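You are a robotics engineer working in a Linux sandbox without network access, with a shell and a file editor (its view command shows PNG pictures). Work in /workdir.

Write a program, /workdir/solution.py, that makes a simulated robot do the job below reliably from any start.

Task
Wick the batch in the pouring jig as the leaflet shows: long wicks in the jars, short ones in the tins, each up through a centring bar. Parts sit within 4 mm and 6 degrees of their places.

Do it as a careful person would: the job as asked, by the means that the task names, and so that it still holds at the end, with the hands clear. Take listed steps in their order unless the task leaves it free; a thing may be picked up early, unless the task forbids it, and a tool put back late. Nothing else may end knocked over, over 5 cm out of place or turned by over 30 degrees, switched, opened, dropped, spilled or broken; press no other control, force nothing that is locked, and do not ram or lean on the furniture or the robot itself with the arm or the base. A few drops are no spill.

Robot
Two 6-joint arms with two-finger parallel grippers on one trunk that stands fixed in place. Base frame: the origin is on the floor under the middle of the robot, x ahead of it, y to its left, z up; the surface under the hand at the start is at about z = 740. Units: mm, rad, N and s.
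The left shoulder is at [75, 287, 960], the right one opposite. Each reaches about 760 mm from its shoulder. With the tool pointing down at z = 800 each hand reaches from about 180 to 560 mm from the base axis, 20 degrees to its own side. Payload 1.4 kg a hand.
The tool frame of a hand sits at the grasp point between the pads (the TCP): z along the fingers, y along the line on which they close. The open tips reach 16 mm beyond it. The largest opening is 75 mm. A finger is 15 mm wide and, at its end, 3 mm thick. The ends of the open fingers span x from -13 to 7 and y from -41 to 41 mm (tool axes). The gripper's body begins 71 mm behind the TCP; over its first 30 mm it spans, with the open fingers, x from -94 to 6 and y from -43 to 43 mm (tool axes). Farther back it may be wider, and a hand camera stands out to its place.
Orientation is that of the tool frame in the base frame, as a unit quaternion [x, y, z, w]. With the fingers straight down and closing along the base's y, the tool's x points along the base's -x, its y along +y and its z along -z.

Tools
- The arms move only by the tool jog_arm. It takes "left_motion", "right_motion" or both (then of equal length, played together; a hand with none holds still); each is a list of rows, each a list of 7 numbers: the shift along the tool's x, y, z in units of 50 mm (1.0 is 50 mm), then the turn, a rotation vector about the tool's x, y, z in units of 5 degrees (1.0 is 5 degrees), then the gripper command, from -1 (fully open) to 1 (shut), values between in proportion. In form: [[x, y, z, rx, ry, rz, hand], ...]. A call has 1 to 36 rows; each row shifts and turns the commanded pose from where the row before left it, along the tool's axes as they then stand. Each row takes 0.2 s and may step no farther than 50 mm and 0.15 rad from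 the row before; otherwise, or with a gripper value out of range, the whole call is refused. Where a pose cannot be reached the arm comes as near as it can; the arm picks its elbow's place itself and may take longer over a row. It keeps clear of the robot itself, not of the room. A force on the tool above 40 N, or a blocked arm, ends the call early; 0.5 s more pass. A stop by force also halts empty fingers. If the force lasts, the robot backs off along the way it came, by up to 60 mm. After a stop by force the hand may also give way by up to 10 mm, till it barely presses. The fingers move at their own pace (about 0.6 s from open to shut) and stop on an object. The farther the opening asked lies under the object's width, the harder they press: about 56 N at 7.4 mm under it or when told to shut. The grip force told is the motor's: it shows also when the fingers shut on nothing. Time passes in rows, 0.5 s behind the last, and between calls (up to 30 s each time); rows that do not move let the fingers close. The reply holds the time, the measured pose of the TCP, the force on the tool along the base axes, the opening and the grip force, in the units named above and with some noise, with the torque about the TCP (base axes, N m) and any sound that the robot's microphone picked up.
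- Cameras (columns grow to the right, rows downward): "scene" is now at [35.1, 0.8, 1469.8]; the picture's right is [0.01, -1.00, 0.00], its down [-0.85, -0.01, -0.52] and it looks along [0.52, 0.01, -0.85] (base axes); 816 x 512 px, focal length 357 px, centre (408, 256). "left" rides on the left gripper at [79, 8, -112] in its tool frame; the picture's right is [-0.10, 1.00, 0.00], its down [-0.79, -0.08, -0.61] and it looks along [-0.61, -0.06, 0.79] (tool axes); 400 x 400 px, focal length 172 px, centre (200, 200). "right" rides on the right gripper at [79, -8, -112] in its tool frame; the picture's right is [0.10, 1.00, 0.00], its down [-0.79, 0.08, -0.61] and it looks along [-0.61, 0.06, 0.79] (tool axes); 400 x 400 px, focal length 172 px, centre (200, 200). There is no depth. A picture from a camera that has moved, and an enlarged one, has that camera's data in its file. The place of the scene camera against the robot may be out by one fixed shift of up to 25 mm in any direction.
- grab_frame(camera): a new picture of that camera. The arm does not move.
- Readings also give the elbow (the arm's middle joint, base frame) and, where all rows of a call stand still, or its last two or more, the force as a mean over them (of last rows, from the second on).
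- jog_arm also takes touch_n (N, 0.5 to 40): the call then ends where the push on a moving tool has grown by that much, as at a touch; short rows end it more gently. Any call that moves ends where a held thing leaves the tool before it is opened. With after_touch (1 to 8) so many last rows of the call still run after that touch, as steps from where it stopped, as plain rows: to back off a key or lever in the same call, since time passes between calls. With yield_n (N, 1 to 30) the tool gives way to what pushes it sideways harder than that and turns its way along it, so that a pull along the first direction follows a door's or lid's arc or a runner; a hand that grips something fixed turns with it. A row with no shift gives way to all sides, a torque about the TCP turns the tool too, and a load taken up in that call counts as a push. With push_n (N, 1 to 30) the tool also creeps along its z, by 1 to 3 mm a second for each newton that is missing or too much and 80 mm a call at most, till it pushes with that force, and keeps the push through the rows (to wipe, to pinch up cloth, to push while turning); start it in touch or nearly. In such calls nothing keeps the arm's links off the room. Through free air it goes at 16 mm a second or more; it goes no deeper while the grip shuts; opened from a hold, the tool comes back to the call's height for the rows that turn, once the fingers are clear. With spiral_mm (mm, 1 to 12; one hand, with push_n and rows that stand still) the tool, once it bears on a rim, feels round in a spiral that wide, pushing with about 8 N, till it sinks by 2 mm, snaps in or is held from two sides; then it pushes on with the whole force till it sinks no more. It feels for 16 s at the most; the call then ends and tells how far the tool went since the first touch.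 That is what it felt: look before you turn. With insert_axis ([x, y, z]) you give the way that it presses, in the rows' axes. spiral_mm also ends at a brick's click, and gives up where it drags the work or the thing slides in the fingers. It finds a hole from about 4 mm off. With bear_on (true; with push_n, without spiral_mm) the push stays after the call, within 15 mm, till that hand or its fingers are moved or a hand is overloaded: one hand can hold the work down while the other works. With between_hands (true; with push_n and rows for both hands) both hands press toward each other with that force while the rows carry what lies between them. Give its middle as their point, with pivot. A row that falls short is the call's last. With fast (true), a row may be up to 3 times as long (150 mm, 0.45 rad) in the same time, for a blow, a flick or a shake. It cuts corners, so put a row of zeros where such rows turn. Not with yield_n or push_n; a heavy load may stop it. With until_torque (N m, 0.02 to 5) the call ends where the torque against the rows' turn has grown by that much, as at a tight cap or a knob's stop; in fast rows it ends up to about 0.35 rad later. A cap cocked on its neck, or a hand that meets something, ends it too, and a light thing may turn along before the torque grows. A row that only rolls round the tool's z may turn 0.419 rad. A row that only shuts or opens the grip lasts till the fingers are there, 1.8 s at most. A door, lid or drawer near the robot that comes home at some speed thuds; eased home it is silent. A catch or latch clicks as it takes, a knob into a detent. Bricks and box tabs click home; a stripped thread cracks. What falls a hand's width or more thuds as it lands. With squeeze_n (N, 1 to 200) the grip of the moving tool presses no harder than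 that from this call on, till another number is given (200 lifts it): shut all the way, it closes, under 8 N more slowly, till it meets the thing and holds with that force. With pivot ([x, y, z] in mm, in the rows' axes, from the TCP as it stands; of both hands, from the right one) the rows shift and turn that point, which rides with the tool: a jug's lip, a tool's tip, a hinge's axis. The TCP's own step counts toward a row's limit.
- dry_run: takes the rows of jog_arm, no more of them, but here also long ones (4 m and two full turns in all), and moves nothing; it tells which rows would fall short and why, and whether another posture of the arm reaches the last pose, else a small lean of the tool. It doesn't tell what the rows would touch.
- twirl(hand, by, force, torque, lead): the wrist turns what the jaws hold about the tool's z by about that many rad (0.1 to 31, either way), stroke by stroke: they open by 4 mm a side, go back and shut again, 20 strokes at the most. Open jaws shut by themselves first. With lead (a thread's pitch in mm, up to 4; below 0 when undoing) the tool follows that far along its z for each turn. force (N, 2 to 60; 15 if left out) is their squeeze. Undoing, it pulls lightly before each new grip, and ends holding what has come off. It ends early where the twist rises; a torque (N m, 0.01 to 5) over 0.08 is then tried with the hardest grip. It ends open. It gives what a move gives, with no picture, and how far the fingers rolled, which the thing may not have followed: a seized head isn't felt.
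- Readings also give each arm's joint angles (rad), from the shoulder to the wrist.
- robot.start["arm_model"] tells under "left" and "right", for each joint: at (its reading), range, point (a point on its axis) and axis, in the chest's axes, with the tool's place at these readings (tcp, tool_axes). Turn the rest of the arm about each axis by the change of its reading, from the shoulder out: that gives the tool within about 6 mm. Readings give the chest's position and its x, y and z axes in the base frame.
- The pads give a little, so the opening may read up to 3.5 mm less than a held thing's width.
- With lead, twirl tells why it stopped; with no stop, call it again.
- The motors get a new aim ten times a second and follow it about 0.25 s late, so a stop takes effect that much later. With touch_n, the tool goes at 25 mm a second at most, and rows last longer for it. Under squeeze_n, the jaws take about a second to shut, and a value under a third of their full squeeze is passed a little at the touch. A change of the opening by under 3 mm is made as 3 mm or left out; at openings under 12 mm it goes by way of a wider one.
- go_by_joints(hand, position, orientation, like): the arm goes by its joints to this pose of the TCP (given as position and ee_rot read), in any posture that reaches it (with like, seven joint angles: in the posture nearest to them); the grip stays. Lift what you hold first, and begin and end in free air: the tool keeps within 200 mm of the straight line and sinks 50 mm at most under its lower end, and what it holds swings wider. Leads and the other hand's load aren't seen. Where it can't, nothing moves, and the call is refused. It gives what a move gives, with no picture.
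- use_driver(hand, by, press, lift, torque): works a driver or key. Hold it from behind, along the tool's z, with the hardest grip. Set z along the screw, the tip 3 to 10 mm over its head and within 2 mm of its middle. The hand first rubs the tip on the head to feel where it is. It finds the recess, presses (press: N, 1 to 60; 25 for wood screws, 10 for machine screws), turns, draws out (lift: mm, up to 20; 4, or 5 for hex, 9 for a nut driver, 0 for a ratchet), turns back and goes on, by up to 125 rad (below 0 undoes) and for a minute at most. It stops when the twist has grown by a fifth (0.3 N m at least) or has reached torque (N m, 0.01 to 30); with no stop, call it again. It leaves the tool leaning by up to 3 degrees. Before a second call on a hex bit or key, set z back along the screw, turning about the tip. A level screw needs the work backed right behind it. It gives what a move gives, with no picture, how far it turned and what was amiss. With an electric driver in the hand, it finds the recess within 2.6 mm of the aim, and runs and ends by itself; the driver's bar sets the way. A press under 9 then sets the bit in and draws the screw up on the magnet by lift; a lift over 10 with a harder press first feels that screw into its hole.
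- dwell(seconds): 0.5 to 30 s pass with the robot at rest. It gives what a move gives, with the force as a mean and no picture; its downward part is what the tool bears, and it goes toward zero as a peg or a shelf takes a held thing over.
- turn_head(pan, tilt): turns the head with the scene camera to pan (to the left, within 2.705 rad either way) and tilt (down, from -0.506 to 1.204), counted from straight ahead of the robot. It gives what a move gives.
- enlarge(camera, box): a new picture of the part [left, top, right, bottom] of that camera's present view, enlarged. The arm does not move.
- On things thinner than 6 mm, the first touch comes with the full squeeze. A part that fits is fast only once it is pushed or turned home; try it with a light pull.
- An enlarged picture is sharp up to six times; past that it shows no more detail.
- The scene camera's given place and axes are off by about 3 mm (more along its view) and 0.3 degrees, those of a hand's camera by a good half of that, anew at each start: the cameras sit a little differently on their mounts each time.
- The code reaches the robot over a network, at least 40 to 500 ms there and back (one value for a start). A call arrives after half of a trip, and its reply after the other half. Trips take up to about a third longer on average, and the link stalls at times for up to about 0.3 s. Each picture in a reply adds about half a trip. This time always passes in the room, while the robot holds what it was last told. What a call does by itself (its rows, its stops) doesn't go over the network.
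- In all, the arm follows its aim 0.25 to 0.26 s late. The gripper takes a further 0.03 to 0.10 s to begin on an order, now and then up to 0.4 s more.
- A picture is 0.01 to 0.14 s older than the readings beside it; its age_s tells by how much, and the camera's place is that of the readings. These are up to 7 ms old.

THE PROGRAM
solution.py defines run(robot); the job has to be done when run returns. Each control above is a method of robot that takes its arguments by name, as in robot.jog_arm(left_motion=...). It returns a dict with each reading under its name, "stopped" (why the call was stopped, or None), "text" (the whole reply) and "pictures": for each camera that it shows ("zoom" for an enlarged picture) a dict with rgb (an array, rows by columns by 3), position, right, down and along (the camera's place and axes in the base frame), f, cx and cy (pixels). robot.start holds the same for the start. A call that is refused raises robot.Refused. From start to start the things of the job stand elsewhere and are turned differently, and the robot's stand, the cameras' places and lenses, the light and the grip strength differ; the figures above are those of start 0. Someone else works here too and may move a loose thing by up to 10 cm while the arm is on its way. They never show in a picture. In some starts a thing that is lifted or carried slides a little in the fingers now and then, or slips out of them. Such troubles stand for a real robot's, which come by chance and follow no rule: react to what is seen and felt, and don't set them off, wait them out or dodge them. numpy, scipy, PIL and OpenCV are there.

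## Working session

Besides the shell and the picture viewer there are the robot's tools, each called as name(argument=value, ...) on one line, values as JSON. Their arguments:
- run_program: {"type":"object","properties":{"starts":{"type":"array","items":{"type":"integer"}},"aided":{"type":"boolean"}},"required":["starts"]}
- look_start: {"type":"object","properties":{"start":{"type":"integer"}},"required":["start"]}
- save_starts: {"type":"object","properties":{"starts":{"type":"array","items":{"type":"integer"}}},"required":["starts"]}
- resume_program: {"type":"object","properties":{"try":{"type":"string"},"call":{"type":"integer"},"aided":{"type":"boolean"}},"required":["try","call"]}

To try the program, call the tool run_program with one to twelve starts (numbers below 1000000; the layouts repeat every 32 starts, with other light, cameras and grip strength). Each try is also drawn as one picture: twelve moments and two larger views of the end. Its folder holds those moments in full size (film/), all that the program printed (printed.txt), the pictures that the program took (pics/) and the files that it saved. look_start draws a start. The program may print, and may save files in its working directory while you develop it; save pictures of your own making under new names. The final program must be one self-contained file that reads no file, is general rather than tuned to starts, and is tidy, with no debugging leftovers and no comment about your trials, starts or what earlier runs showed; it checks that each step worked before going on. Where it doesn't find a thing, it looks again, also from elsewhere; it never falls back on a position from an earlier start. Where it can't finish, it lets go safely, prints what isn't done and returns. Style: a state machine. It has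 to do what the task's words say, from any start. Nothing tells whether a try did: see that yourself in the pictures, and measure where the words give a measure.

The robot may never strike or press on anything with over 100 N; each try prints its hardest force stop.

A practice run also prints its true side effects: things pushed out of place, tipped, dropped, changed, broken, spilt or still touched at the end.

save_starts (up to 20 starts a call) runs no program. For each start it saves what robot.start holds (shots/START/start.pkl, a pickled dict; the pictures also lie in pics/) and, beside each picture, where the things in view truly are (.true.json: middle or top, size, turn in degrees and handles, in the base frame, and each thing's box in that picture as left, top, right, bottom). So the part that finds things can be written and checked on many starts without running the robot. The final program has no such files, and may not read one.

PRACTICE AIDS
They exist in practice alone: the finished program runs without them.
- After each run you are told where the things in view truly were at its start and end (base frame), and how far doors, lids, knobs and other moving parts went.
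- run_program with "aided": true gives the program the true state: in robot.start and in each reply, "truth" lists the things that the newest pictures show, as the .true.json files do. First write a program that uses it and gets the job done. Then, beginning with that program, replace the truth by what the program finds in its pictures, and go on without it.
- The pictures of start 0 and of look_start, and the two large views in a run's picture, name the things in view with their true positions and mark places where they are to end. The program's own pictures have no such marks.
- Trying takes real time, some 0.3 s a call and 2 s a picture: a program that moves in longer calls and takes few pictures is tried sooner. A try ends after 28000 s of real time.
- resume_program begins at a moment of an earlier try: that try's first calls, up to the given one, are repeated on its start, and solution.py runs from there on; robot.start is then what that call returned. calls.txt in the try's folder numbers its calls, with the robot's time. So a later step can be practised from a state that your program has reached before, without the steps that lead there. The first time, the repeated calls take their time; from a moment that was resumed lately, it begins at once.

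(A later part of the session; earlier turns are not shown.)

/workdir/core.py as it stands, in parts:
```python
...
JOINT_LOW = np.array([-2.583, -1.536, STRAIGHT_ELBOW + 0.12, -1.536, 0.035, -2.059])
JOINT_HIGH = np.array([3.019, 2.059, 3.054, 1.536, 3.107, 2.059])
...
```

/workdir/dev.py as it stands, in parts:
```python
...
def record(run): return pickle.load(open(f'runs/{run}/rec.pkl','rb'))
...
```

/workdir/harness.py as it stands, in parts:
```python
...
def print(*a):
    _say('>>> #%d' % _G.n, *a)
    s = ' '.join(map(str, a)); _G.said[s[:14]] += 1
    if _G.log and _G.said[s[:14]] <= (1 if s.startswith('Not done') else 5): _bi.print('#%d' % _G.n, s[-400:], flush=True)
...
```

run_program(starts=[108,109,110,111,112,113,114,115,116,117,118,119], aided=true)

```text
start 108: the program ran to its end; ended at 1367 s after 775 calls; force stops 0; side effects: none; picture: runs/024_start108/film.png
truly, at the start (base frame, mm): amber jar middle [348.0, 233.0, 774.0], turned 124.0 degrees; long wick middle [374.0, -238.0, 789.0], turned -63.0 degrees; centring bar middle [282.0, 77.0, 748.0], turned -94.0 degrees; low tin middle [613.0, -186.0, 760.0], turned 169.0 degrees; short wick middle [527.0, 169.0, 775.0], turned -94.0 degrees; centring bar middle [352.0, 22.0, 748.0], turned 157.0 degrees; amber jar middle [552.0, -24.0, 774.0], turned -2.0 degrees; long wick middle [373.0, -335.0, 789.0], turned -122.0 degrees; centring bar middle [305.0, -79.0, 748.0], turned -19.0 degrees; low tin middle [537.0, -281.0, 760.0], turned 156.0 degrees; short wick middle [608.0, 202.0, 775.0], turned -79.0 degrees; centring bar middle [597.0, 103.0, 748.0], turned 161.0 degrees; amber jar middle [508.0, -177.0, 774.0], turned 101.0 degrees; long wick middle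 [422.0, -333.0, 789.0], turned -98.0 degrees; centring bar middle [322.0, -285.0, 748.0], turned 104.0 degrees; rotor vane middle [434.0, -454.0, 764.0], turned 90.0 degrees
truly, at the end (base frame, mm): amber jar middle [435.0, 79.0, 787.0], turned 94.0 degrees; centring bar middle [435.0, 0.0, 795.0], turned 0.0 degrees; low tin middle [435.0, -159.0, 773.0], turned 109.0 degrees; short wick middle [436.0, -1.0, 793.0], turned -120.0 degrees; centring bar middle [436.0, -80.0, 823.0], turned 0.0 degrees; amber jar middle [435.0, -80.0, 787.0], turned 28.0 degrees; long wick middle [436.0, -80.0, 807.0], turned -106.0 degrees; centring bar middle [435.0, -240.0, 823.0], turned -180.0 degrees; low tin middle [435.0, 0.0, 773.0], turned 21.0 degrees; centring bar middle [435.0, 81.0, 823.0], turned 180.0 degrees; amber jar middle [435.0, -241.0, 787.0], turned -173.0 degrees; long wick middle [435.0, 80.0, 807.0], turned -21.0 degrees; centring bar middle [435.0, -159.0, 795.0], turned 180.0 degrees; rotor hub middle [340.0, -590.0, 755.0], turned -90.0 degrees; rotor vane middle [434.0, -572.0, 764.0], turned -90.0 degrees; rotor vane middle [434.0, -454.0, 764.0], turned 90.0 degrees
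#55 PLAN {'aside': {'short wick': 1}, 'jig': {'jar': 1}, 'topple': {}}
#162 STAGED on jig 28
#163 Setback: the jar has left the fingers
#174 Trying again: the jar sits badly
#325 STAGED aside short wick
#345 Trying again: the short wick sits badly
#507 Trying again: the long wick sits badly
#775 END t=1363 real 1266 cpu 138

start 109: the program ran to its end; ended at 1077 s after 655 calls; force stops 0; side effects: none; picture: runs/024_start109/film.png
truly, at the start (base frame, mm): amber jar middle [592.0, 273.0, 774.0], turned 112.0 degrees; long wick middle [291.0, -182.0, 789.0], turned -104.0 degrees; centring bar middle [339.0, 324.0, 748.0], turned -19.0 degrees; low tin middle [536.0, -17.0, 760.0], turned -60.0 degrees; short wick middle [506.0, 203.0, 775.0], turned 24.0 degrees; centring bar middle [285.0, 150.0, 748.0], turned -17.0 degrees; amber jar middle [553.0, -129.0, 774.0], turned -62.0 degrees; long wick middle [365.0, -179.0, 789.0], turned -118.0 degrees; centring bar middle [285.0, 78.0, 748.0], turned 160.0 degrees; low tin middle [298.0, -271.0, 760.0], turned -67.0 degrees; short wick middle [597.0, 188.0, 775.0], turned -14.0 degrees; centring bar middle [265.0, 11.0, 748.0], turned 24.0 degrees; amber jar middle [515.0, 119.0, 774.0], turned -148.0 degrees; long wick middle [448.0, -219.0, 789.0], turned -78.0 degrees; centring bar middle [323.0, -130.0, 748.0], turned 14.0 degrees; rotor vane middle [434.0, -304.0, 764.0], turned 90.0 degrees
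truly, at the end (base frame, mm): amber jar middle [434.0, 70.0, 787.0], turned 67.0 degrees; long wick middle [291.0, -182.0, 789.0], turned -104.0 degrees; centring bar middle [339.0, 324.0, 748.0], turned -19.0 degrees; low tin middle [436.0, 150.0, 773.0], turned -105.0 degrees; short wick middle [506.0, 203.0, 775.0], turned 24.0 degrees; centring bar middle [285.0, 150.0, 748.0], turned -17.0 degrees; amber jar middle [516.0, -30.0, 767.0], turned -166.0 degrees; long wick middle [365.0, -179.0, 789.0], turned -118.0 degrees; centring bar middle [285.0, 78.0, 748.0], turned 160.0 degrees; low tin middle [435.0, -10.0, 773.0], turned 70.0 degrees; short wick middle [597.0, 188.0, 775.0], turned -14.0 degrees; centring bar middle [265.0, 11.0, 748.0], turned 24.0 degrees; amber jar middle [434.0, 231.0, 787.0], turned -133.0 degrees; long wick middle [448.0, -219.0, 789.0], turned -78.0 degrees; centring bar middle [323.0, -130.0, 748.0], turned 14.0 degrees; rotor hub middle [340.0, -440.0, 755.0], turned -90.0 degrees
#54 PLAN {'topple': {'jar': 1}, 'aside': {'long wick': 0}, 'jig': {}}
#158 STAGED drop jar 25
#159 Setback: the jar has left the fingers
#226 Setback: the jar is not between the fingers
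#267 Setback: the jar is not between the fingers
#308 Setback: the jar is not between the fingers
#351 Setback: the jar is not between the fingers
#655 Not done: pocket 5 has no jar in place
#655 END t=1077 real 1006 cpu 183

start 110: the program ran to its end; ended at 1163 s after 748 calls; force stops 0; side effects: none; picture: runs/024_start110/film.png
truly, at the start (base frame, mm): amber jar middle [518.0, 331.0, 774.0], turned 18.0 degrees; long wick middle [307.0, -205.0, 789.0], turned -119.0 degrees; centring bar middle [527.0, 220.0, 748.0], turned 78.0 degrees; low tin middle [488.0, 15.0, 760.0], turned 2.0 degrees; short wick middle [455.0, 230.0, 775.0], turned -120.0 degrees; centring bar middle [228.0, 143.0, 748.0], turned -108.0 degrees; amber jar middle [565.0, 121.0, 774.0], turned 92.0 degrees; long wick middle [363.0, -186.0, 789.0], turned -115.0 degrees; centring bar middle [232.0, 298.0, 748.0], turned 99.0 degrees; low tin middle [240.0, -160.0, 760.0], turned -12.0 degrees; short wick middle [434.0, 298.0, 775.0], turned 25.0 degrees; centring bar middle [272.0, 5.0, 748.0], turned 17.0 degrees; amber jar middle [467.0, -116.0, 774.0], turned 78.0 degrees; long wick middle [471.0, -216.0, 789.0], turned -111.0 degrees; centring bar middle [242.0, -60.0, 748.0], turned -31.0 degrees; rotor vane middle [384.0, -304.0, 764.0], turned 90.0 degrees
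truly, at the end (base frame, mm): amber jar middle [385.0, 230.0, 787.0], turned -43.0 degrees; centring bar middle [384.0, 150.0, 795.0], turned 180.0 degrees; low tin middle [384.0, 150.0, 773.0], turned -178.0 degrees; short wick middle [386.0, -11.0, 793.0], turned 179.0 degrees; centring bar middle [386.0, 230.0, 823.0], turned -180.0 degrees; amber jar middle [384.0, 70.0, 787.0], turned 62.0 degrees; long wick middle [385.0, -89.0, 807.0], turned 64.0 degrees; centring bar middle [386.0, -10.0, 795.0], turned 179.0 degrees; low tin middle [386.0, -10.0, 773.0], turned 63.0 degrees; centring bar middle [384.0, -90.0, 823.0], turned 1.0 degrees; amber jar middle [384.0, -90.0, 787.0], turned 77.0 degrees; centring bar middle [384.0, 70.0, 823.0], turned 0.0 degrees; rotor hub middle [290.0, -440.0, 755.0], turned -90.0 degrees; rotor vane middle [384.0, -422.0, 764.0], turned -90.0 degrees; carousel base middle [400.0, -605.0, 757.0], turned -90.0 degrees; wax fir tree middle [315.0, -745.0, 768.0], turned -90.0 degrees
#60 PLAN {'topple': {'jar': 0}, 'aside': {'long wick': 0}, 'jig': {}}
#133 STAGED drop jar 0
#134 Setback: the jar has left the fingers
#343 STAGED aside long wick
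#366 Trying again: the long wick sits badly
#748 END t=1162 real 1169 cpu 148

start 111: the program ran to its end; ended at 366 s after 240 calls; force stops 0; side effects: none; picture: runs/024_start111/film.png
truly, at the start (base frame, mm): amber jar middle [620.0, 175.0, 774.0], turned 161.0 degrees; long wick middle [410.0, -242.0, 789.0], turned -124.0 degrees; centring bar middle [421.0, 226.0, 748.0], turned -81.0 degrees; low tin middle [588.0, -18.0, 760.0], turned -59.0 degrees; short wick middle [314.0, 290.0, 775.0], turned 144.0 degrees; centring bar middle [359.0, 154.0, 748.0], turned 18.0 degrees; amber jar middle [464.0, 320.0, 774.0], turned 70.0 degrees; long wick middle [409.0, -166.0, 789.0], turned -98.0 degrees; centring bar middle [382.0, 63.0, 748.0], turned 30.0 degrees; low tin middle [583.0, -182.0, 760.0], turned -121.0 degrees; short wick middle [607.0, 75.0, 775.0], turned -19.0 degrees; centring bar middle [308.0, -52.0, 748.0], turned 75.0 degrees; amber jar middle [613.0, 262.0, 774.0], turned 85.0 degrees; long wick middle [492.0, -276.0, 789.0], turned -80.0 degrees; centring bar middle [346.0, -190.0, 748.0], turned 98.0 degrees; rotor vane middle [484.0, -354.0, 764.0], turned 90.0 degrees
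truly, at the end (base frame, mm): amber jar middle [620.0, 175.0, 774.0], turned 161.0 degrees; long wick middle [410.0, -242.0, 789.0], turned -124.0 degrees; centring bar middle [421.0, 226.0, 748.0], turned -81.0 degrees; low tin middle [485.0, 101.0, 773.0], turned -105.0 degrees; short wick middle [314.0, 290.0, 775.0], turned 144.0 degrees; centring bar middle [359.0, 154.0, 748.0], turned 18.0 degrees; amber jar middle [484.0, 180.0, 787.0], turned 40.0 degrees; long wick middle [409.0, -166.0, 789.0], turned -98.0 degrees; centring bar middle [382.0, 63.0, 748.0], turned 30.0 degrees; low tin middle [485.0, -59.0, 773.0], turned -161.0 degrees; short wick middle [607.0, 75.0, 775.0], turned -19.0 degrees; centring bar middle [308.0, -52.0, 748.0], turned 75.0 degrees; amber jar middle [465.0, 37.0, 788.0], turned 44.0 degrees; long wick middle [492.0, -276.0, 789.0], turned -80.0 degrees; centring bar middle [346.0, -190.0, 748.0], turned 98.0 degrees; rotor hub middle [390.0, -490.0, 755.0], turned -90.0 degrees
#54 PLAN {'aside': {'long wick': 0}, 'jig': {'jar': 1}, 'topple': {'long wick': 1}}
#167 STAGED on jig 7
#168 Setback: the jar has left the fingers
#179 Trying again: the jar sits badly
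#179 Setback: no hand can take the jar
#186 Setback: no hand can take the jar
#192 Setback: no hand can take the jar
#198 Setback: no hand can take the jar
#204 Setback: no hand can take the jar
#240 Not done: pocket 3 has no jar in place
#240 END t=302 real 513 cpu 86

start 112: the program ran to its end; ended at 1064 s after 745 calls; force stops 0; side effects: none; picture: runs/024_start112/film.png
truly, at the start (base frame, mm): amber jar middle [564.0, 160.0, 774.0], turned -23.0 degrees; long wick middle [251.0, -313.0, 789.0], turned -86.0 degrees; centring bar middle [531.0, 43.0, 748.0], turned -4.0 degrees; low tin middle [531.0, -341.0, 760.0], turned 54.0 degrees; short wick middle [304.0, -117.0, 775.0], turned -51.0 degrees; centring bar middle [217.0, 172.0, 748.0], turned 30.0 degrees; amber jar middle [533.0, -164.0, 774.0], turned -175.0 degrees; long wick middle [373.0, -349.0, 789.0], turned -97.0 degrees; centring bar middle [281.0, -15.0, 748.0], turned 7.0 degrees; low tin middle [530.0, -252.0, 760.0], turned 173.0 degrees; short wick middle [491.0, 88.0, 775.0], turned 55.0 degrees; centring bar middle [491.0, -7.0, 748.0], turned -9.0 degrees; amber jar middle [528.0, -83.0, 774.0], turned -84.0 degrees; long wick middle [433.0, -366.0, 789.0], turned -109.0 degrees; centring bar middle [294.0, -287.0, 748.0], turned 78.0 degrees; rotor vane middle [384.0, -454.0, 764.0], turned 90.0 degrees
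truly, at the end (base frame, mm): amber jar middle [385.0, 80.0, 787.0], turned -68.0 degrees; long wick middle [385.0, -81.0, 807.0], turned -54.0 degrees; centring bar middle [385.0, -79.0, 823.0], turned 0.0 degrees; low tin middle [385.0, -1.0, 773.0], turned 99.0 degrees; short wick middle [387.0, -160.0, 793.0], turned -72.0 degrees; centring bar middle [386.0, 1.0, 795.0], turned 0.0 degrees; amber jar middle [384.0, -240.0, 787.0], turned 166.0 degrees; centring bar middle [385.0, 80.0, 823.0], turned -180.0 degrees; low tin middle [386.0, -160.0, 773.0], turned 7.0 degrees; short wick middle [385.0, 0.0, 793.0], turned -36.0 degrees; centring bar middle [385.0, -241.0, 823.0], turned 0.0 degrees; amber jar middle [384.0, -80.0, 787.0], turned -69.0 degrees; centring bar middle [386.0, -161.0, 795.0], turned -180.0 degrees; rotor hub middle [290.0, -590.0, 755.0], turned -90.0 degrees; rotor vane middle [384.0, -572.0, 764.0], turned -90.0 degrees; rotor vane middle [384.0, -454.0, 764.0], turned 90.0 degrees
#59 PLAN {'topple': {'jar': 0}, 'aside': {'long wick': 0}, 'jig': {}}
#126 STAGED drop jar 0
#127 Setback: the jar has left the fingers
#336 STAGED aside long wick
#356 Trying again: the long wick sits badly
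#745 END t=1063 real 1109 cpu 145

start 113: the program ran to its end; ended at 1700 s after 1157 calls; force stops 0; side effects: none; picture: runs/024_start113/film.png
truly, at the start (base frame, mm): amber jar middle [382.0, 188.0, 774.0], turned 132.0 degrees; long wick middle [606.0, 20.0, 789.0], turned -59.0 degrees; centring bar middle [188.0, 345.0, 748.0], turned 60.0 degrees; low tin middle [634.0, 231.0, 760.0], turned -14.0 degrees; short wick middle [289.0, 489.0, 775.0], turned -32.0 degrees; centring bar middle [239.0, 434.0, 748.0], turned 55.0 degrees; amber jar middle [423.0, 436.0, 774.0], turned 76.0 degrees; long wick middle [626.0, 63.0, 789.0], turned -71.0 degrees; centring bar middle [309.0, 267.0, 748.0], turned -122.0 degrees; low tin middle [554.0, 90.0, 760.0], turned 99.0 degrees; short wick middle [299.0, 345.0, 775.0], turned -84.0 degrees; centring bar middle [453.0, 117.0, 748.0], turned 71.0 degrees; amber jar middle [568.0, 377.0, 774.0], turned 9.0 degrees; long wick middle [779.0, 211.0, 789.0], turned -80.0 degrees; centring bar middle [635.0, -40.0, 748.0], turned 35.0 degrees; leaflet middle [725.0, 515.0, 873.0], turned -46.0 degrees
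truly, at the end (base frame, mm): amber jar middle [357.0, 400.0, 787.0], turned 73.0 degrees; long wick middle [487.0, 277.0, 810.0], turned -68.0 degrees; centring bar middle [188.0, 345.0, 748.0], turned 60.0 degrees; low tin middle [526.0, 229.0, 773.0], turned -29.0 degrees; short wick middle [414.0, 342.0, 793.0], turned -134.0 degrees; centring bar middle [493.0, 277.0, 824.0], turned 84.0 degrees; amber jar middle [470.0, 286.0, 787.0], turned 51.0 degrees; centring bar middle [526.0, 229.0, 795.0], turned -135.0 degrees; low tin middle [413.0, 343.0, 773.0], turned 129.0 degrees; centring bar middle [413.0, 342.0, 795.0], turned -135.0 degrees; amber jar middle [583.0, 173.0, 787.0], turned -5.0 degrees; long wick middle [357.0, 400.0, 807.0], turned 152.0 degrees; centring bar middle [357.0, 399.0, 823.0], turned 45.0 degrees
#43 PLAN {'topple': {'jar': 1, 'long wick': 1}, 'aside': {'long wick': 0}, 'jig': {}}
#138 STAGED drop jar 0
#139 Setback: the jar has left the fingers
#187 Setback: the jar or a thing near it is not where it was
#346 STAGED drop long wick 0
#347 Setback: the long wick has left the fingers
#419 STAGED aside long wick
#438 Trying again: the long wick sits badly
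#895 Setback: the bar is not between the fingers
#925 Setback: the bar is not between the fingers
#958 Setback: the bar is not between the fingers
#991 Setback: the bar is not between the fingers
#1024 Setback: the bar is not between the fingers
#1067 REFUSED go_by_joints it found no way there; nothing moved
#1100 REFUSED go_by_joints it found no way there; nothing moved
#1132 REFUSED go_by_joints it found no way there; nothing moved
#1157 Not done: pocket 5 has no bar in place
#1157 END t=1700 real 1542 cpu 267

start 114: the program ran to its end; ended at 1258 s after 760 calls; force stops 0; side effects: none; picture: runs/024_start114/film.png
truly, at the start (base frame, mm): amber jar middle [516.0, 177.0, 774.0], turned 103.0 degrees; long wick middle [237.0, -214.0, 789.0], turned -108.0 degrees; centring bar middle [287.0, 158.0, 748.0], turned 153.0 degrees; low tin middle [510.0, 50.0, 760.0], turned -122.0 degrees; short wick middle [468.0, 251.0, 775.0], turned -33.0 degrees; centring bar middle [339.0, 80.0, 748.0], turned -4.0 degrees; amber jar middle [608.0, 111.0, 774.0], turned 59.0 degrees; long wick middle [392.0, -299.0, 789.0], turned -73.0 degrees; centring bar middle [307.0, 1.0, 748.0], turned 41.0 degrees; low tin middle [524.0, -146.0, 760.0], turned 6.0 degrees; short wick middle [358.0, 210.0, 775.0], turned 175.0 degrees; centring bar middle [339.0, -58.0, 748.0], turned 3.0 degrees; amber jar middle [555.0, -54.0, 774.0], turned 62.0 degrees; long wick middle [555.0, -242.0, 789.0], turned -91.0 degrees; centring bar middle [336.0, -193.0, 748.0], turned -176.0 degrees; rotor vane middle [434.0, -404.0, 764.0], turned 90.0 degrees
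truly, at the end (base frame, mm): amber jar middle [435.0, 130.0, 787.0], turned 75.0 degrees; centring bar middle [434.0, 49.0, 795.0], turned 180.0 degrees; low tin middle [435.0, 50.0, 773.0], turned -167.0 degrees; centring bar middle [435.0, 130.0, 823.0], turned 0.0 degrees; amber jar middle [435.0, -30.0, 787.0], turned 29.0 degrees; long wick middle [435.0, 129.0, 807.0], turned -106.0 degrees; centring bar middle [435.0, -110.0, 795.0], turned 0.0 degrees; low tin middle [434.0, -110.0, 773.0], turned 19.0 degrees; short wick middle [435.0, 49.0, 793.0], turned -21.0 degrees; centring bar middle [435.0, -30.0, 823.0], turned 0.0 degrees; amber jar middle [435.0, -191.0, 787.0], turned 77.0 degrees; long wick middle [435.0, -30.0, 807.0], turned -58.0 degrees; centring bar middle [436.0, -191.0, 823.0], turned 180.0 degrees; rotor hub middle [340.0, -540.0, 755.0], turned -90.0 degrees; rotor vane middle [434.0, -522.0, 764.0], turned -90.0 degrees; rotor vane middle [434.0, -404.0, 764.0], turned 90.0 degrees
#58 PLAN {'topple': {'jar': 0, 'long wick': 0}, 'aside': {'long wick': 0}, 'jig': {}}
#126 STAGED drop jar 0
#127 Setback: the jar has left the fingers
#142 Setback: the jar or a thing near it is not where it was
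#376 STAGED drop long wick 0
#377 Setback: the long wick has left the fingers
#411 STAGED aside long wick
#760 END t=1255 real 1194 cpu 142

start 115: the program ran to its end; ended at 1318 s after 851 calls; force stops 0; side effects: none; picture: runs/024_start115/film.png
truly, at the start (base frame, mm): amber jar middle [603.0, 198.0, 774.0], turned 160.0 degrees; long wick middle [263.0, -188.0, 789.0], turned -77.0 degrees; centring bar middle [313.0, 120.0, 748.0], turned 35.0 degrees; low tin middle [527.0, -111.0, 760.0], turned 71.0 degrees; short wick middle [297.0, 236.0, 775.0], turned -127.0 degrees; centring bar middle [360.0, 253.0, 748.0], turned -123.0 degrees; amber jar middle [597.0, -298.0, 774.0], turned 125.0 degrees; long wick middle [468.0, -323.0, 789.0], turned -75.0 degrees; centring bar middle [316.0, 30.0, 748.0], turned -103.0 degrees; low tin middle [351.0, -185.0, 760.0], turned 106.0 degrees; short wick middle [459.0, 247.0, 775.0], turned -123.0 degrees; centring bar middle [288.0, -62.0, 748.0], turned -113.0 degrees; amber jar middle [552.0, 20.0, 774.0], turned 44.0 degrees; long wick middle [506.0, -220.0, 789.0], turned -105.0 degrees; centring bar middle [581.0, -196.0, 748.0], turned -159.0 degrees; rotor vane middle [434.0, -404.0, 764.0], turned 90.0 degrees
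truly, at the end (base frame, mm): amber jar middle [434.0, 130.0, 787.0], turned 115.0 degrees; centring bar middle [435.0, 130.0, 823.0], turned 179.0 degrees; low tin middle [435.0, 50.0, 773.0], turned 161.0 degrees; short wick middle [435.0, 49.0, 793.0], turned -129.0 degrees; centring bar middle [435.0, 50.0, 795.0], turned 180.0 degrees; amber jar middle [434.0, -191.0, 787.0], turned -146.0 degrees; long wick middle [434.0, -30.0, 807.0], turned -32.0 degrees; centring bar middle [434.0, -190.0, 823.0], turned -180.0 degrees; low tin middle [435.0, -109.0, 773.0], turned -134.0 degrees; short wick middle [435.0, -110.0, 793.0], turned -13.0 degrees; centring bar middle [434.0, -111.0, 795.0], turned -180.0 degrees; amber jar middle [434.0, -30.0, 787.0], turned 14.0 degrees; long wick middle [435.0, 130.0, 807.0], turned -80.0 degrees; centring bar middle [435.0, -29.0, 823.0], turned 180.0 degrees; rotor hub middle [340.0, -540.0, 755.0], turned -90.0 degrees; rotor vane middle [434.0, -522.0, 764.0], turned -90.0 degrees
#58 PLAN {'topple': {'jar': 0, 'long wick': 0}, 'aside': {'long wick': 0}, 'jig': {}}
#125 STAGED drop jar 50
#126 Setback: the jar has left the fingers
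#353 STAGED drop long wick 25
#354 Setback: the long wick has left the fingers
#391 STAGED aside long wick
#414 Trying again: the long wick sits badly
#851 END t=1316 real 1271 cpu 142

start 116: the program ran to its end; ended at 1167 s after 808 calls; force stops 0; side effects: none; picture: runs/024_start116/film.png
truly, at the start (base frame, mm): amber jar middle [486.0, -39.0, 774.0], turned -6.0 degrees; long wick middle [315.0, -240.0, 789.0], turned -90.0 degrees; centring bar middle [275.0, 138.0, 748.0], turned 63.0 degrees; low tin middle [562.0, -20.0, 760.0], turned -90.0 degrees; short wick middle [452.0, 155.0, 775.0], turned -92.0 degrees; centring bar middle [230.0, 12.0, 748.0], turned 111.0 degrees; amber jar middle [554.0, 131.0, 774.0], turned 116.0 degrees; long wick middle [475.0, -252.0, 789.0], turned -96.0 degrees; centring bar middle [565.0, 240.0, 748.0], turned 45.0 degrees; low tin middle [232.0, -126.0, 760.0], turned 41.0 degrees; short wick middle [456.0, 204.0, 775.0], turned -75.0 degrees; centring bar middle [211.0, -364.0, 748.0], turned 120.0 degrees; amber jar middle [556.0, -278.0, 774.0], turned -96.0 degrees; long wick middle [550.0, -182.0, 789.0], turned -113.0 degrees; centring bar middle [249.0, -226.0, 748.0], turned 133.0 degrees; rotor vane middle [384.0, -404.0, 764.0], turned 90.0 degrees
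truly, at the end (base frame, mm): amber jar middle [384.0, -30.0, 787.0], turned -8.0 degrees; centring bar middle [385.0, 50.0, 795.0], turned 0.0 degrees; low tin middle [385.0, -109.0, 773.0], turned -104.0 degrees; short wick middle [386.0, -109.0, 793.0], turned 1.0 degrees; centring bar middle [385.0, 129.0, 823.0], turned 180.0 degrees; amber jar middle [385.0, 129.0, 787.0], turned 101.0 degrees; long wick middle [385.0, -29.0, 807.0], turned 93.0 degrees; centring bar middle [385.0, -30.0, 823.0], turned 0.0 degrees; low tin middle [386.0, 50.0, 773.0], turned 162.0 degrees; short wick middle [386.0, 50.0, 793.0], turned 91.0 degrees; centring bar middle [385.0, -190.0, 823.0], turned -180.0 degrees; amber jar middle [385.0, -191.0, 787.0], turned 114.0 degrees; centring bar middle [385.0, -109.0, 795.0], turned -180.0 degrees; rotor hub middle [290.0, -540.0, 755.0], turned -90.0 degrees; rotor vane middle [384.0, -522.0, 764.0], turned -90.0 degrees; rotor vane middle [384.0, -404.0, 764.0], turned 90.0 degrees
#58 PLAN {'topple': {'jar': 1, 'short wick': 0}, 'aside': {'short wick': 1}, 'jig': {}}
#168 STAGED drop jar 25
#169 Setback: the jar has left the fingers
#265 STAGED drop short wick 25
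#266 Setback: the short wick has left the fingers
#377 STAGED aside short wick
#395 Trying again: the short wick sits badly
#588 Trying again: the bar did not go over the wick
#808 END t=1165 real 1168 cpu 144

start 117: the program ran to its end; ended at 1167 s after 818 calls; force stops 0; side effects: none; picture: runs/024_start117/film.png
truly, at the start (base frame, mm): amber jar middle [495.0, 178.0, 774.0], turned -11.0 degrees; long wick middle [321.0, -318.0, 789.0], turned -78.0 degrees; centring bar middle [613.0, 136.0, 748.0], turned -90.0 degrees; low tin middle [515.0, -232.0, 760.0], turned -155.0 degrees; short wick middle [260.0, -121.0, 775.0], turned -154.0 degrees; centring bar middle [409.0, 119.0, 748.0], turned -2.0 degrees; amber jar middle [582.0, -114.0, 774.0], turned -62.0 degrees; long wick middle [382.0, -430.0, 789.0], turned -103.0 degrees; centring bar middle [300.0, -241.0, 748.0], turned -29.0 degrees; low tin middle [602.0, -280.0, 760.0], turned 107.0 degrees; short wick middle [508.0, -70.0, 775.0], turned -89.0 degrees; centring bar middle [308.0, 7.0, 748.0], turned -25.0 degrees; amber jar middle [572.0, 35.0, 774.0], turned -171.0 degrees; long wick middle [511.0, -326.0, 789.0], turned -77.0 degrees; centring bar middle [575.0, -398.0, 748.0], turned 0.0 degrees; rotor hub middle [340.0, -640.0, 755.0], turned -90.0 degrees
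truly, at the end (base frame, mm): amber jar middle [434.0, 30.0, 787.0], turned -40.0 degrees; long wick middle [434.0, -129.0, 807.0], turned -74.0 degrees; centring bar middle [435.0, -129.0, 823.0], turned -180.0 degrees; low tin middle [436.0, -210.0, 773.0], turned -49.0 degrees; short wick middle [436.0, -211.0, 793.0], turned 164.0 degrees; centring bar middle [434.0, 32.0, 823.0], turned 0.0 degrees; amber jar middle [434.0, -291.0, 787.0], turned -124.0 degrees; centring bar middle [434.0, -48.0, 795.0], turned -1.0 degrees; low tin middle [435.0, -49.0, 773.0], turned 123.0 degrees; short wick middle [434.0, -49.0, 793.0], turned -130.0 degrees; centring bar middle [435.0, -210.0, 795.0], turned -180.0 degrees; amber jar middle [434.0, -129.0, 787.0], turned 174.0 degrees; centring bar middle [435.0, -290.0, 823.0], turned 0.0 degrees; rotor hub middle [340.0, -640.0, 755.0], turned -90.0 degrees; rotor vane middle [434.0, -504.0, 764.0], turned 90.0 degrees; rotor vane middle [434.0, -622.0, 764.0], turned -90.0 degrees
#50 PLAN {'topple': {'jar': 1, 'short wick': 1}, 'aside': {'short wick': 1}, 'jig': {}}
#152 STAGED drop jar 0
#153 Setback: the jar has left the fingers
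#167 Setback: the jar or a thing near it is not where it was
#295 STAGED drop short wick 50
#296 Setback: the short wick has left the fingers
#411 STAGED aside short wick
#438 Trying again: the short wick sits badly
#818 END t=1167 real 1177 cpu 168

start 118: the program ran to its end; ended at 1111 s after 767 calls; force stops 0; side effects: none; picture: runs/024_start118/film.png
truly, at the start (base frame, mm): amber jar middle [345.0, 211.0, 774.0], turned -129.0 degrees; long wick middle [396.0, -177.0, 789.0], turned -76.0 degrees; centring bar middle [300.0, 363.0, 748.0], turned -44.0 degrees; low tin middle [508.0, -38.0, 760.0], turned 127.0 degrees; short wick middle [564.0, 296.0, 775.0], turned -98.0 degrees; centring bar middle [279.0, 290.0, 748.0], turned -8.0 degrees; amber jar middle [598.0, -70.0, 774.0], turned 17.0 degrees; long wick middle [443.0, -194.0, 789.0], turned -115.0 degrees; centring bar middle [351.0, 126.0, 748.0], turned -14.0 degrees; low tin middle [586.0, -161.0, 760.0], turned 143.0 degrees; short wick middle [551.0, 211.0, 775.0], turned -57.0 degrees; centring bar middle [315.0, 14.0, 748.0], turned 35.0 degrees; amber jar middle [532.0, 56.0, 774.0], turned -109.0 degrees; long wick middle [519.0, -158.0, 789.0], turned -71.0 degrees; centring bar middle [304.0, -139.0, 748.0], turned -49.0 degrees; rotor vane middle [434.0, -304.0, 764.0], turned 90.0 degrees
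truly, at the end (base frame, mm): amber jar middle [435.0, 231.0, 787.0], turned -114.0 degrees; long wick middle [434.0, 231.0, 807.0], turned -163.0 degrees; centring bar middle [436.0, 150.0, 795.0], turned 0.0 degrees; low tin middle [436.0, 150.0, 773.0], turned -174.0 degrees; short wick middle [436.0, -10.0, 793.0], turned 1.0 degrees; centring bar middle [434.0, 229.0, 823.0], turned 0.0 degrees; amber jar middle [435.0, -90.0, 787.0], turned -120.0 degrees; long wick middle [435.0, -91.0, 807.0], turned 140.0 degrees; centring bar middle [435.0, 70.0, 823.0], turned 0.0 degrees; low tin middle [436.0, -10.0, 773.0], turned -112.0 degrees; short wick middle [436.0, 150.0, 793.0], turned 126.0 degrees; centring bar middle [436.0, -8.0, 795.0], turned 0.0 degrees; amber jar middle [434.0, 70.0, 787.0], turned -124.0 degrees; long wick middle [435.0, 70.0, 807.0], turned -55.0 degrees; centring bar middle [436.0, -90.0, 823.0], turned 0.0 degrees; rotor hub middle [340.0, -440.0, 755.0], turned -90.0 degrees
#58 PLAN {'aside': {'long wick': 0}, 'jig': {'jar': 2}, 'topple': {}}
#204 STAGED on jig 25
#205 Setback: the jar has left the fingers
#216 Trying again: the jar sits badly
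#353 STAGED aside long wick
#373 Trying again: the long wick sits badly
#384 Setback: the long wick is not between the fingers
#395 Trying again: the long wick sits badly
#767 END t=1110 real 1112 cpu 140

start 119: the program ran to its end; ended at 522 s after 343 calls; force stops 0; side effects: none; picture: runs/024_start119/film.png
truly, at the start (base frame, mm): amber jar middle [600.0, 109.0, 774.0], turned -123.0 degrees; long wick middle [349.0, -117.0, 789.0], turned -104.0 degrees; centring bar middle [389.0, 304.0, 748.0], turned -10.0 degrees; low tin middle [635.0, -1.0, 760.0], turned 69.0 degrees; short wick middle [414.0, 196.0, 775.0], turned -168.0 degrees; centring bar middle [356.0, 195.0, 748.0], turned 58.0 degrees; amber jar middle [651.0, 313.0, 774.0], turned 46.0 degrees; long wick middle [434.0, -120.0, 789.0], turned -76.0 degrees; centring bar middle [350.0, 98.0, 748.0], turned 5.0 degrees; low tin middle [662.0, -93.0, 760.0], turned 95.0 degrees; centring bar middle [394.0, 8.0, 748.0], turned -34.0 degrees; amber jar middle [563.0, 238.0, 774.0], turned -94.0 degrees; long wick middle [481.0, -139.0, 789.0], turned -72.0 degrees; centring bar middle [391.0, -70.0, 748.0], turned 172.0 degrees; rotor hub middle [390.0, -390.0, 755.0], turned -90.0 degrees; rotor vane middle [484.0, -372.0, 764.0], turned -90.0 degrees
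truly, at the end (base frame, mm): amber jar middle [484.0, 280.0, 787.0], turned -63.0 degrees; long wick middle [349.0, -117.0, 789.0], turned -104.0 degrees; centring bar middle [389.0, 304.0, 748.0], turned -10.0 degrees; low tin middle [485.0, 200.0, 773.0], turned 69.0 degrees; short wick middle [414.0, 196.0, 775.0], turned -168.0 degrees; centring bar middle [356.0, 195.0, 748.0], turned 58.0 degrees; amber jar middle [486.0, 120.0, 787.0], turned 19.0 degrees; long wick middle [434.0, -120.0, 789.0], turned -76.0 degrees; centring bar middle [350.0, 98.0, 748.0], turned 5.0 degrees; low tin middle [485.0, 41.0, 773.0], turned 109.0 degrees; short wick middle [574.0, 389.0, 775.0], turned 106.0 degrees; centring bar middle [394.0, 8.0, 748.0], turned -34.0 degrees; amber jar middle [668.0, 141.0, 767.0], turned 97.0 degrees; long wick middle [481.0, -139.0, 789.0], turned -72.0 degrees; centring bar middle [391.0, -70.0, 748.0], turned 172.0 degrees; rotor hub middle [390.0, -390.0, 755.0], turned -90.0 degrees
#51 PLAN {'topple': {'jar': 0}, 'aside': {'short wick': 0}, 'jig': {}}
#144 STAGED drop jar 25
#145 Setback: the jar has left the fingers
#163 Setback: the jar or a thing near it is not where it was
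#243 Setback: no hand can take the jar
#254 Setback: no hand can take the jar
#265 Setback: no hand can take the jar
#276 Setback: no hand can take the jar
#287 Setback: no hand can take the jar
#343 Not done: pocket 5 has no jar in place
#343 END t=522 real 629 cpu 105
```

```bash
cd /workdir && grep -n "CHOOSE\|>>>" runs/024_start113/log.txt | sed -n 20,70p | cut -c1-170
```

```text
171:>>> #419 STAGED aside long wick
180:>>> #438 Trying again: the long wick sits badly
181:#438 t=618 CHOOSE long wick at [472.2 299.6] -> 2 left tilt 0 az -105/-90 open 30 gap 9/9
198:#475 t=668 CHOOSE long wick at [778.5 221.5] -> [395.6 114.3 740. ] left tilt 72 az -15/-75 open 30 gap 14/13
212:#510 t=722 CHOOSE long wick at [400.6 104.2] -> 0 left tilt 0 az 60/0 open 30 gap 75/9
229:#545 t=767 CHOOSE long wick at [473.2 145.8] -> [407.4 194.  750. ] left tilt 114 az -19/-135 SLIDE open 18 gap 10/7
242:#572 t=805 CHOOSE long wick at [404.3 197.5] -> [576.4 363.  750. ] left tilt -90 az 48/-45 SLIDE open 30 gap 38/42
255:#602 t=857 CHOOSE long wick at [576.6 365.7] -> [541.9 397.6 740. ] left tilt -44 az -45/120 SLIDE open 30 gap 6/11
268:#630 t=900 CHOOSE long wick at [544.2 397. ] -> 4 left tilt -12 az 120/105 open 30 gap 59/9
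285:#673 t=953 CHOOSE bar at [451.5 127.3] -> 1 left tilt 0 az -110/45 open 40 gap 26/24
305:#712 t=1010 CHOOSE bar at [307.4 276.5] -> 3 left tilt 8 az 58/45 open 40 gap 14/23
325:#754 t=1066 CHOOSE bar at [237.2 442.6] -> 2 left tilt -12 az 55/45 open 40 gap 19/38
345:#796 t=1122 CHOOSE bar at [634.1 -29.6] -> [429.6 103.1 740. ] left tilt 50 az -55/-60 ENDS SLIDE open 75 gap 9/11
358:#833 t=1177 CHOOSE bar at [426.1 109.5] -> 0 left tilt 0 az 31/45 open 40 gap 19/38
379:#873 t=1232 CHOOSE bar at [186.1 353.9] -> [327.3 272.5 740. ] left tilt -32 az 60/-60 SLIDE open 40 gap 3/9
383:>>> #895 Setback: the bar is not between the fingers
385:#903 t=1275 CHOOSE bar at [186.1 353.9] -> [327.3 272.5 740. ] left tilt -32 az 60/-60 SLIDE open 40 gap 3/9
389:>>> #925 Setback: the bar is not between the fingers
391:#933 t=1318 CHOOSE bar at [186.  353.9] -> [327.3 272.5 740. ] left tilt -32 az 60/-60 SLIDE open 40 gap 3/9
395:>>> #958 Setback: the bar is not between the fingers
397:#966 t=1370 CHOOSE bar at [186.1 353.9] -> [327.3 272.5 740. ] left tilt -32 az 60/-60 SLIDE open 40 gap 3/9
401:>>> #991 Setback: the bar is not between the fingers
403:#999 t=1419 CHOOSE bar at [186.1 353.9] -> [361.3 238.6 740. ] left tilt -32 az -30/-60 ENDS SLIDE open 75 gap 0/9
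407:>>> #1024 Setback: the bar is not between the fingers
409:#1032 t=1474 CHOOSE bar at [186.1 353.9] -> [327.3 272.5 740. ] left tilt -32 az 60/-60 SLIDE open 40 gap 3/9
413:>>> #1057 Setback: the bar is not between the fingers
415:#1065 t=1527 CHOOSE bar at [186.1 353.9] -> [361.3 238.6 740. ] left tilt -32 az -30/-60 ENDS SLIDE open 75 gap 0/9
416:>>> #1067 REFUSED go_by_joints it found no way there; nothing moved
420:>>> #1090 Setback: the bar is not between the fingers
422:#1098 t=1583 CHOOSE bar at [186.1 353.9] -> [327.3 272.5 740. ] left tilt -32 az 60/-60 SLIDE open 40 gap 3/9
423:>>> #1100 REFUSED go_by_joints it found no way there; nothing moved
427:>>> #1122 Setback: the bar is not between the fingers
429:#1130 t=1641 CHOOSE bar at [186.1 353.9] -> [361.3 238.6 740. ] left tilt -32 az -30/-60 ENDS SLIDE open 75 gap 0/9
430:>>> #1132 REFUSED go_by_joints it found no way there; nothing moved
434:>>> #1155 Setback: the bar is not between the fingers
435:>>> #1157 Not done: pocket 5 has no bar in place
436:>>> #1157 END t=1700 real 1542 cpu 267
```

View /workdir/runs/024_start113/film.png

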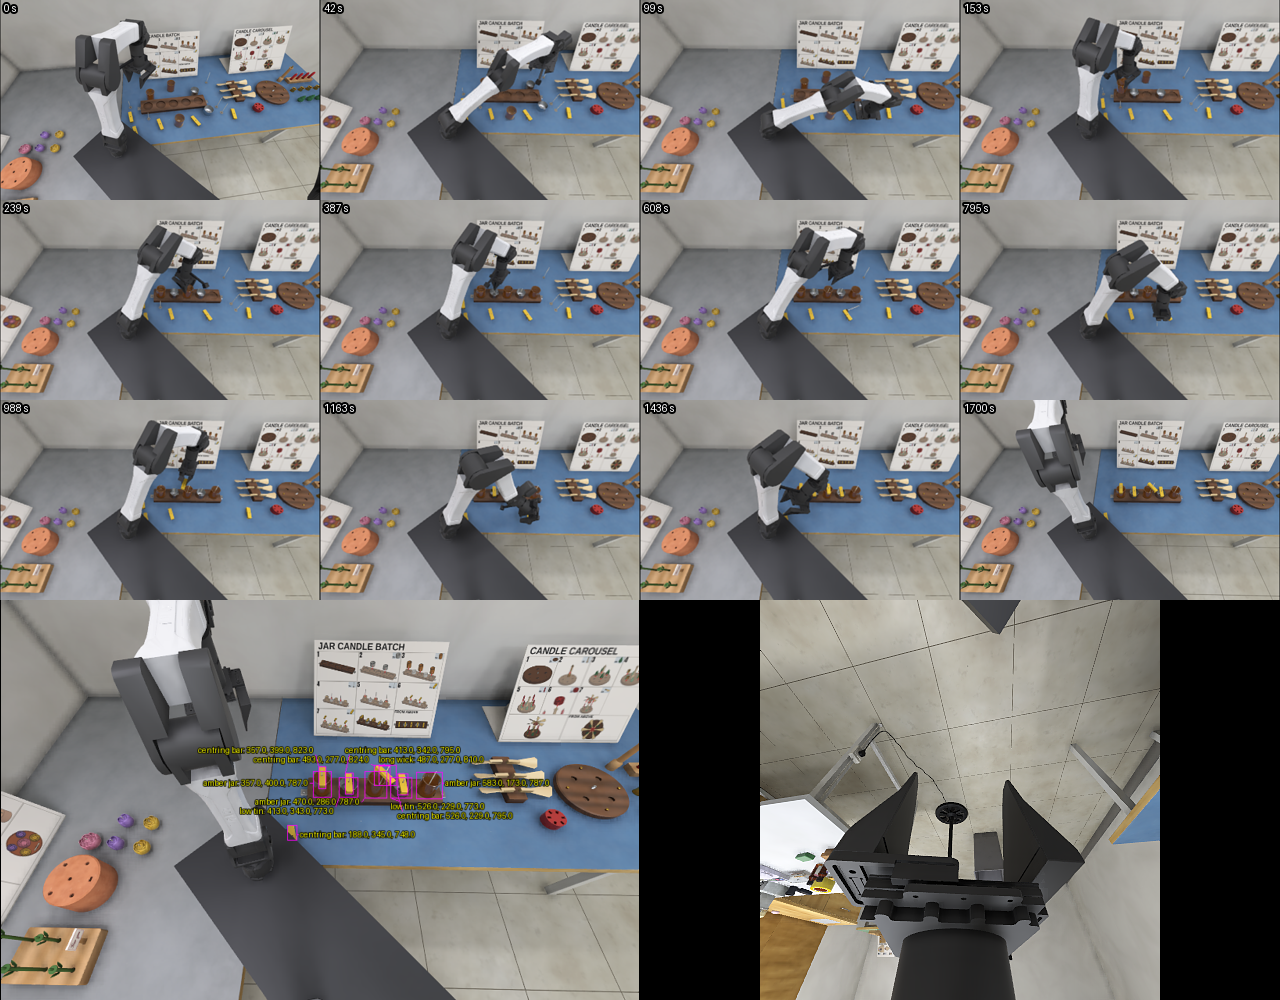

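```bash
cd /workdir && sed -n 379,436p runs/024_start113/log.txt | cut -c1-200; export OMP_NUM_THREADS=1; python3 - <<'E'
from dev import *
rec=record('024_start113')
for n in list(range(874,903))+list(range(1056,1070)):
    nm,kw,r=rec[1][n-1]
    if isinstance(r,str): print(n,nm,r); continue
    if 'left_position' in r and nm in('jog_arm','go_by_joints'): print(n,nm,len(kw.get('left_motion',[])),np.array(r['left_position']),np.delete(r['left_joint angles'],2),np.array(r['left_force']),r['stopped'])
print(JOINT_LOW,JOINT_HIGH)
E
```

```text
#873 t=1232 CHOOSE bar at [186.1 353.9] -> [327.3 272.5 740. ] left tilt -32 az 60/-60 SLIDE open 40 gap 3/9
  #877 part True s=0.96 loc [ 0.3  1.  -0.2  0.1 -0.5  0. ] |  true-est [  30.7 -163.1   75. ] tilt 0/0.0 yaw 30.1
  #880 part True s=1.0 loc [ 0.6 -0.  -0.5  0.2 -0.3 -0.1] |  true-est [  30.3 -163.1   75. ] tilt 0/0.0 yaw 30.4
  #895 settle False n=14 from [-2.  -1.8 41.3] to [49.3 43.6 63.2  9.1 -9.9  0.9]
>>> #895 Setback: the bar is not between the fingers
#903 SURVEY {'bar': 1} [3, 3, 3, 3, 2]
#903 t=1275 CHOOSE bar at [186.1 353.9] -> [327.3 272.5 740. ] left tilt -32 az 60/-60 SLIDE open 40 gap 3/9
  #907 part True s=1.0 loc [-0.2  0.7 -0.4 -0.1 -0.2  0.1] |  true-est [  30.6 -163.    75. ] tilt 0/0.0 yaw 30.3
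  #910 part True s=1.0 loc [ 0.7 -0.5 -0.2  0.2 -0.3 -0.2] |  true-est [  30.3 -163.1   75. ] tilt 0/0.0 yaw 30.4
  #925 settle False n=14 from [-1.2 -3.5 26.6] to [21.3 17.6 25.1  2.5 -3.2  0.1]
>>> #925 Setback: the bar is not between the fingers
#933 SURVEY {'bar': 1} [3, 3, 3, 3, 2]
#933 t=1318 CHOOSE bar at [186.  353.9] -> [327.3 272.5 740. ] left tilt -32 az 60/-60 SLIDE open 40 gap 3/9
  #937 part True s=1.0 loc [-0.1  1.  -0.4  0.  -0.2  0.2] |  true-est [  30.4 -162.7   75. ] tilt 0/0.0 yaw 30.2
  #940 part True s=1.0 loc [ 0.1  0.  -0.6 -0.  -0.1 -0.2] |  true-est [  30.2 -163.    75. ] tilt 0/0.0 yaw 30.3
  #958 settle False n=17 from [-4.7 -5.1 97.5] to [237.5 221.  201.6  31.3 -33.8   0.5]
>>> #958 Setback: the bar is not between the fingers
#966 SURVEY {'bar': 1} [3, 3, 3, 3, 2]
#966 t=1370 CHOOSE bar at [186.1 353.9] -> [327.3 272.5 740. ] left tilt -32 az 60/-60 SLIDE open 40 gap 3/9
  #970 part True s=1.0 loc [-0.2  0.6 -0.2 -0.  -0.1  0.1] |  true-est [  30.2 -163.    75. ] tilt 0/0.0 yaw 30.4
  #973 part True s=1.0 loc [-0.1  0.1 -0.3  0.  -0.1  0. ] |  true-est [  30.1 -163.    75. ] tilt 0/0.0 yaw 30.4
  #991 settle False n=17 from [-23.6 -24.3 168.1] to [220.1 204.5 159.4  24.2 -25.6   0.9]
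>>> #991 Setback: the bar is not between the fingers
#999 SURVEY {'bar': 1} [3, 3, 3, 3, 2]
#999 t=1419 CHOOSE bar at [186.1 353.9] -> [361.3 238.6 740. ] left tilt -32 az -30/-60 ENDS SLIDE open 75 gap 0/9
  #1003 part True s=1.0 loc [ 0.1  0.1 -0.9  0.  -0.   0. ] |  true-est [  31.2 -164.    75. ] tilt 0/0.0 yaw 30.6
  #1006 part True s=1.0 loc [ 0.1 -0.  -0.6  0.  -0.  -0. ] |  true-est [  31.4 -164.3   75. ] tilt 0/0.0 yaw 30.6
  #1024 settle False n=17 from [-34.    2.  167.8] to [366.3 -34.8 103.7  -2.8 -32.   -0.7]
>>> #1024 Setback: the bar is not between the fingers
#1032 SURVEY {'bar': 1} [3, 3, 3, 3, 2]
#1032 t=1474 CHOOSE bar at [186.1 353.9] -> [327.3 272.5 740. ] left tilt -32 az 60/-60 SLIDE open 40 gap 3/9
  #1036 part True s=1.0 loc [ 0.2  1.  -0.2 -0.  -0.5  0.2] |  true-est [  30.7 -162.8   75. ] tilt 0/0.0 yaw 30.3
  #1039 part True s=1.0 loc [-0.1  0.6 -0.4  0.  -0.1 -0.1] |  true-est [  30.4 -163.1   75. ] tilt 0/0.0 yaw 30.3
  #1057 settle False n=17 from [-23.  -22.1 170.9] to [236.  218.8 140.8  25.7 -28.1   1.2]
>>> #1057 Setback: the bar is not between the fingers
#1065 SURVEY {'bar': 1} [3, 3, 3, 3, 2]
#1065 t=1527 CHOOSE bar at [186.1 353.9] -> [361.3 238.6 740. ] left tilt -32 az -30/-60 ENDS SLIDE open 75 gap 0/9
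>>> #1067 REFUSED go_by_joints it found no way there; nothing moved
  #1069 part True s=1.0 loc [-0.1 -0.1 -0.8 -0.   0.   0. ] |  true-est [  31.9 -164.1   75. ] tilt 0/0.0 yaw 30.6
  #1072 part True s=1.0 loc [ 0.  -0.  -0.5  0.   0.  -0. ] |  true-est [  31.9 -164.1   75. ] tilt 0/0.0 yaw 30.6
  #1090 settle False n=17 from [-33.9   1.3 167.1] to [334.4 -29.1  93.1  -3.  -31.9  -0.3]
>>> #1090 Setback: the bar is not between the fingers
#1098 SURVEY {'bar': 1} [3, 3, 3, 3, 2]
#1098 t=1583 CHOOSE bar at [186.1 353.9] -> [327.3 272.5 740. ] left tilt -32 az 60/-60 SLIDE open 40 gap 3/9
>>> #1100 REFUSED go_by_joints it found no way there; nothing moved
  #1102 part True s=1.0 loc [ 0.3  1.  -0.6  0.1 -0.6  0.1] |  true-est [  30.2 -162.9   75. ] tilt 0/0.0 yaw 30.4
  #1105 part True s=1.0 loc [-0.  -0.5 -0.3  0.  -0.3 -0.4] |  true-est [  30.1 -163.3   75. ] tilt 0/0.0 yaw 30.5
  #1122 settle False n=16 from [-2.1  4.3 82.6] to [254.5 243.9 257.4  37.6 -41.3   0.8]
>>> #1122 Setback: the bar is not between the fingers
#1130 SURVEY {'bar': 1} [3, 3, 3, 3, 2]
#1130 t=1641 CHOOSE bar at [186.1 353.9] -> [361.3 238.6 740. ] left tilt -32 az -30/-60 ENDS SLIDE open 75 gap 0/9
>>> #1132 REFUSED go_by_joints it found no way there; nothing moved
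  #1134 part True s=1.0 loc [-0.1 -0.  -0.6  0.   0.   0. ] |  true-est [  32.1 -163.8   75. ] tilt 0/0.0 yaw 30.6
  #1137 part True s=1.0 loc [ 0.  -0.  -0.5  0.   0.   0. ] |  true-est [  32.1 -163.9   75. ] tilt 0/0.0 yaw 30.7
  #1155 settle False n=17 from [-35.    2.6 165.7] to [373.5 -25.5 134.1  -3.1 -41.    1.7]
>>> #1155 Setback: the bar is not between the fingers
>>> #1157 Not done: pocket 5 has no bar in place
>>> #1157 END t=1700 real 1542 cpu 267
874 jog_arm 15 [192.9 375.4 889.7] [-0.75  0.26  2.13  1.25  1.41  0.2 ] [ 0.3 -0.4  0.9] None
875 go_by_joints 0 [192.9 374.6 890. ] [-0.74  0.26  2.13  1.25  1.41  0.2 ] [0.1 0.8 1.2] None
878 jog_arm 9 [192.1 373.9 816.7] [-0.75  0.46  2.22  0.96  1.41  0.21] [-0.2 -0.1  1.3] None
881 jog_arm 9 [191.4 373.4 816.8] [-0.75  0.46  2.22  0.96  1.41  0.21] [ 0.5  1.  -0.7] None
882 jog_arm 3 [208.8 388.1 823.8] [-0.75  0.42  2.18  0.97  1.41  0.21] [ 0.   0.5 -0.3] None
883 jog_arm 3 [226.3 403.  830.8] [-0.74  0.4   2.13  0.97  1.41  0.21] [ 0.1  0.5 -1.6] None
884 jog_arm 3 [229.5 405.8 834.2] [-0.74  0.38  2.12  0.97  1.4   0.22] [-0.2 -0.2 -1.1] None
885 jog_arm 3 [233.5 409.7 837.8] [-0.74  0.37  2.11  0.97  1.4   0.22] [ 0.5 -1.1 -1.6] None
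886 jog_arm 12 [192.6 374.4 819.1] [-0.75  0.45  2.23  0.97  1.41  0.22] [-1.1  1.2  1.3] None
887 jog_arm 3 [211.7 391.7 827.2] [-0.74  0.4   2.17  0.97  1.42  0.22] [ 0.3  0.4 -2. ] None
888 jog_arm 3 [229.1 409.3 834.6] [-0.75  0.38  2.12  0.97  1.42  0.22] [-0.1  0.2 -1.5] None
889 jog_arm 3 [233.  413.  839.4] [-0.75  0.36  2.11  0.97  1.42  0.22] [-0.6  0.1 -1.6] None
890 jog_arm 3 [238.3 416.8 844.7] [-0.74  0.34  2.09  0.97  1.42  0.22] [-0.7 -0.8 -1.3] None
891 jog_arm 15 [191.9 373.8 819.3] [-0.75  0.45  2.22  0.97  1.41  0.22] [0.  0.2 0.3] None
892 jog_arm 3 [212.3 392.  826.6] [-0.75  0.41  2.16  0.97  1.41  0.22] [ 0.   0.1 -1.5] None
893 jog_arm 3 [231.8 409.5 834.3] [-0.75  0.39  2.1   0.97  1.41  0.22] [ 0.   0.2 -2.3] None
894 jog_arm 3 [238.2 414.7 838.2] [-0.74  0.38  2.09  0.97  1.41  0.22] [ 0.6  1.4 -1.3] None
895 jog_arm 3 [242.7 418.6 842.4] [-0.74  0.36  2.08  0.97  1.41  0.22] [ 1.5  0.3 -1.3] None
896 jog_arm 10 [ 201.8  509.1 1043.5] [-1.01  0.07  1.49  1.52  1.54  0.07] [-0.2 -2.1 -3.4] None
897 go_by_joints 0 [ 179.8  529.  1032.9] [-1.09  0.01  1.58  1.41  1.56  0.01] [2.4 2.3 2.9] None
1056 jog_arm 3 [457.2 615.6 939.5] [-0.74  0.98  0.55  1.33  1.41  0.22] [6.9 5.8 2.3] None
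1057 jog_arm 3 [427.8 590.1 925.8] [-0.74  0.85  0.83  1.29  1.41  0.22] [1.2 0.8 0.4] None
1058 jog_arm 16 [384.7 562.7 943.3] [-0.76  0.82  0.83  1.5   1.42  0.21] [6.3 5.2 2.1] None
1059 go_by_joints 0 [ 179.1  529.4 1032.8] [-1.1   0.01  1.59  1.41  1.56  0.  ] [0.9 1.4 0.9] None
1066 jog_arm 19 [178.2 342.9 877.7] [ 0.09  0.18  2.31  1.16  1.79 -0.42] [-0.9  0.6  2.7] None
1067 go_by_joints it found no way there; nothing moved
[-2.58 -1.54  0.36 -1.54  0.04 -2.06] [3.02 2.06 3.05 1.54 3.11 2.06]
```

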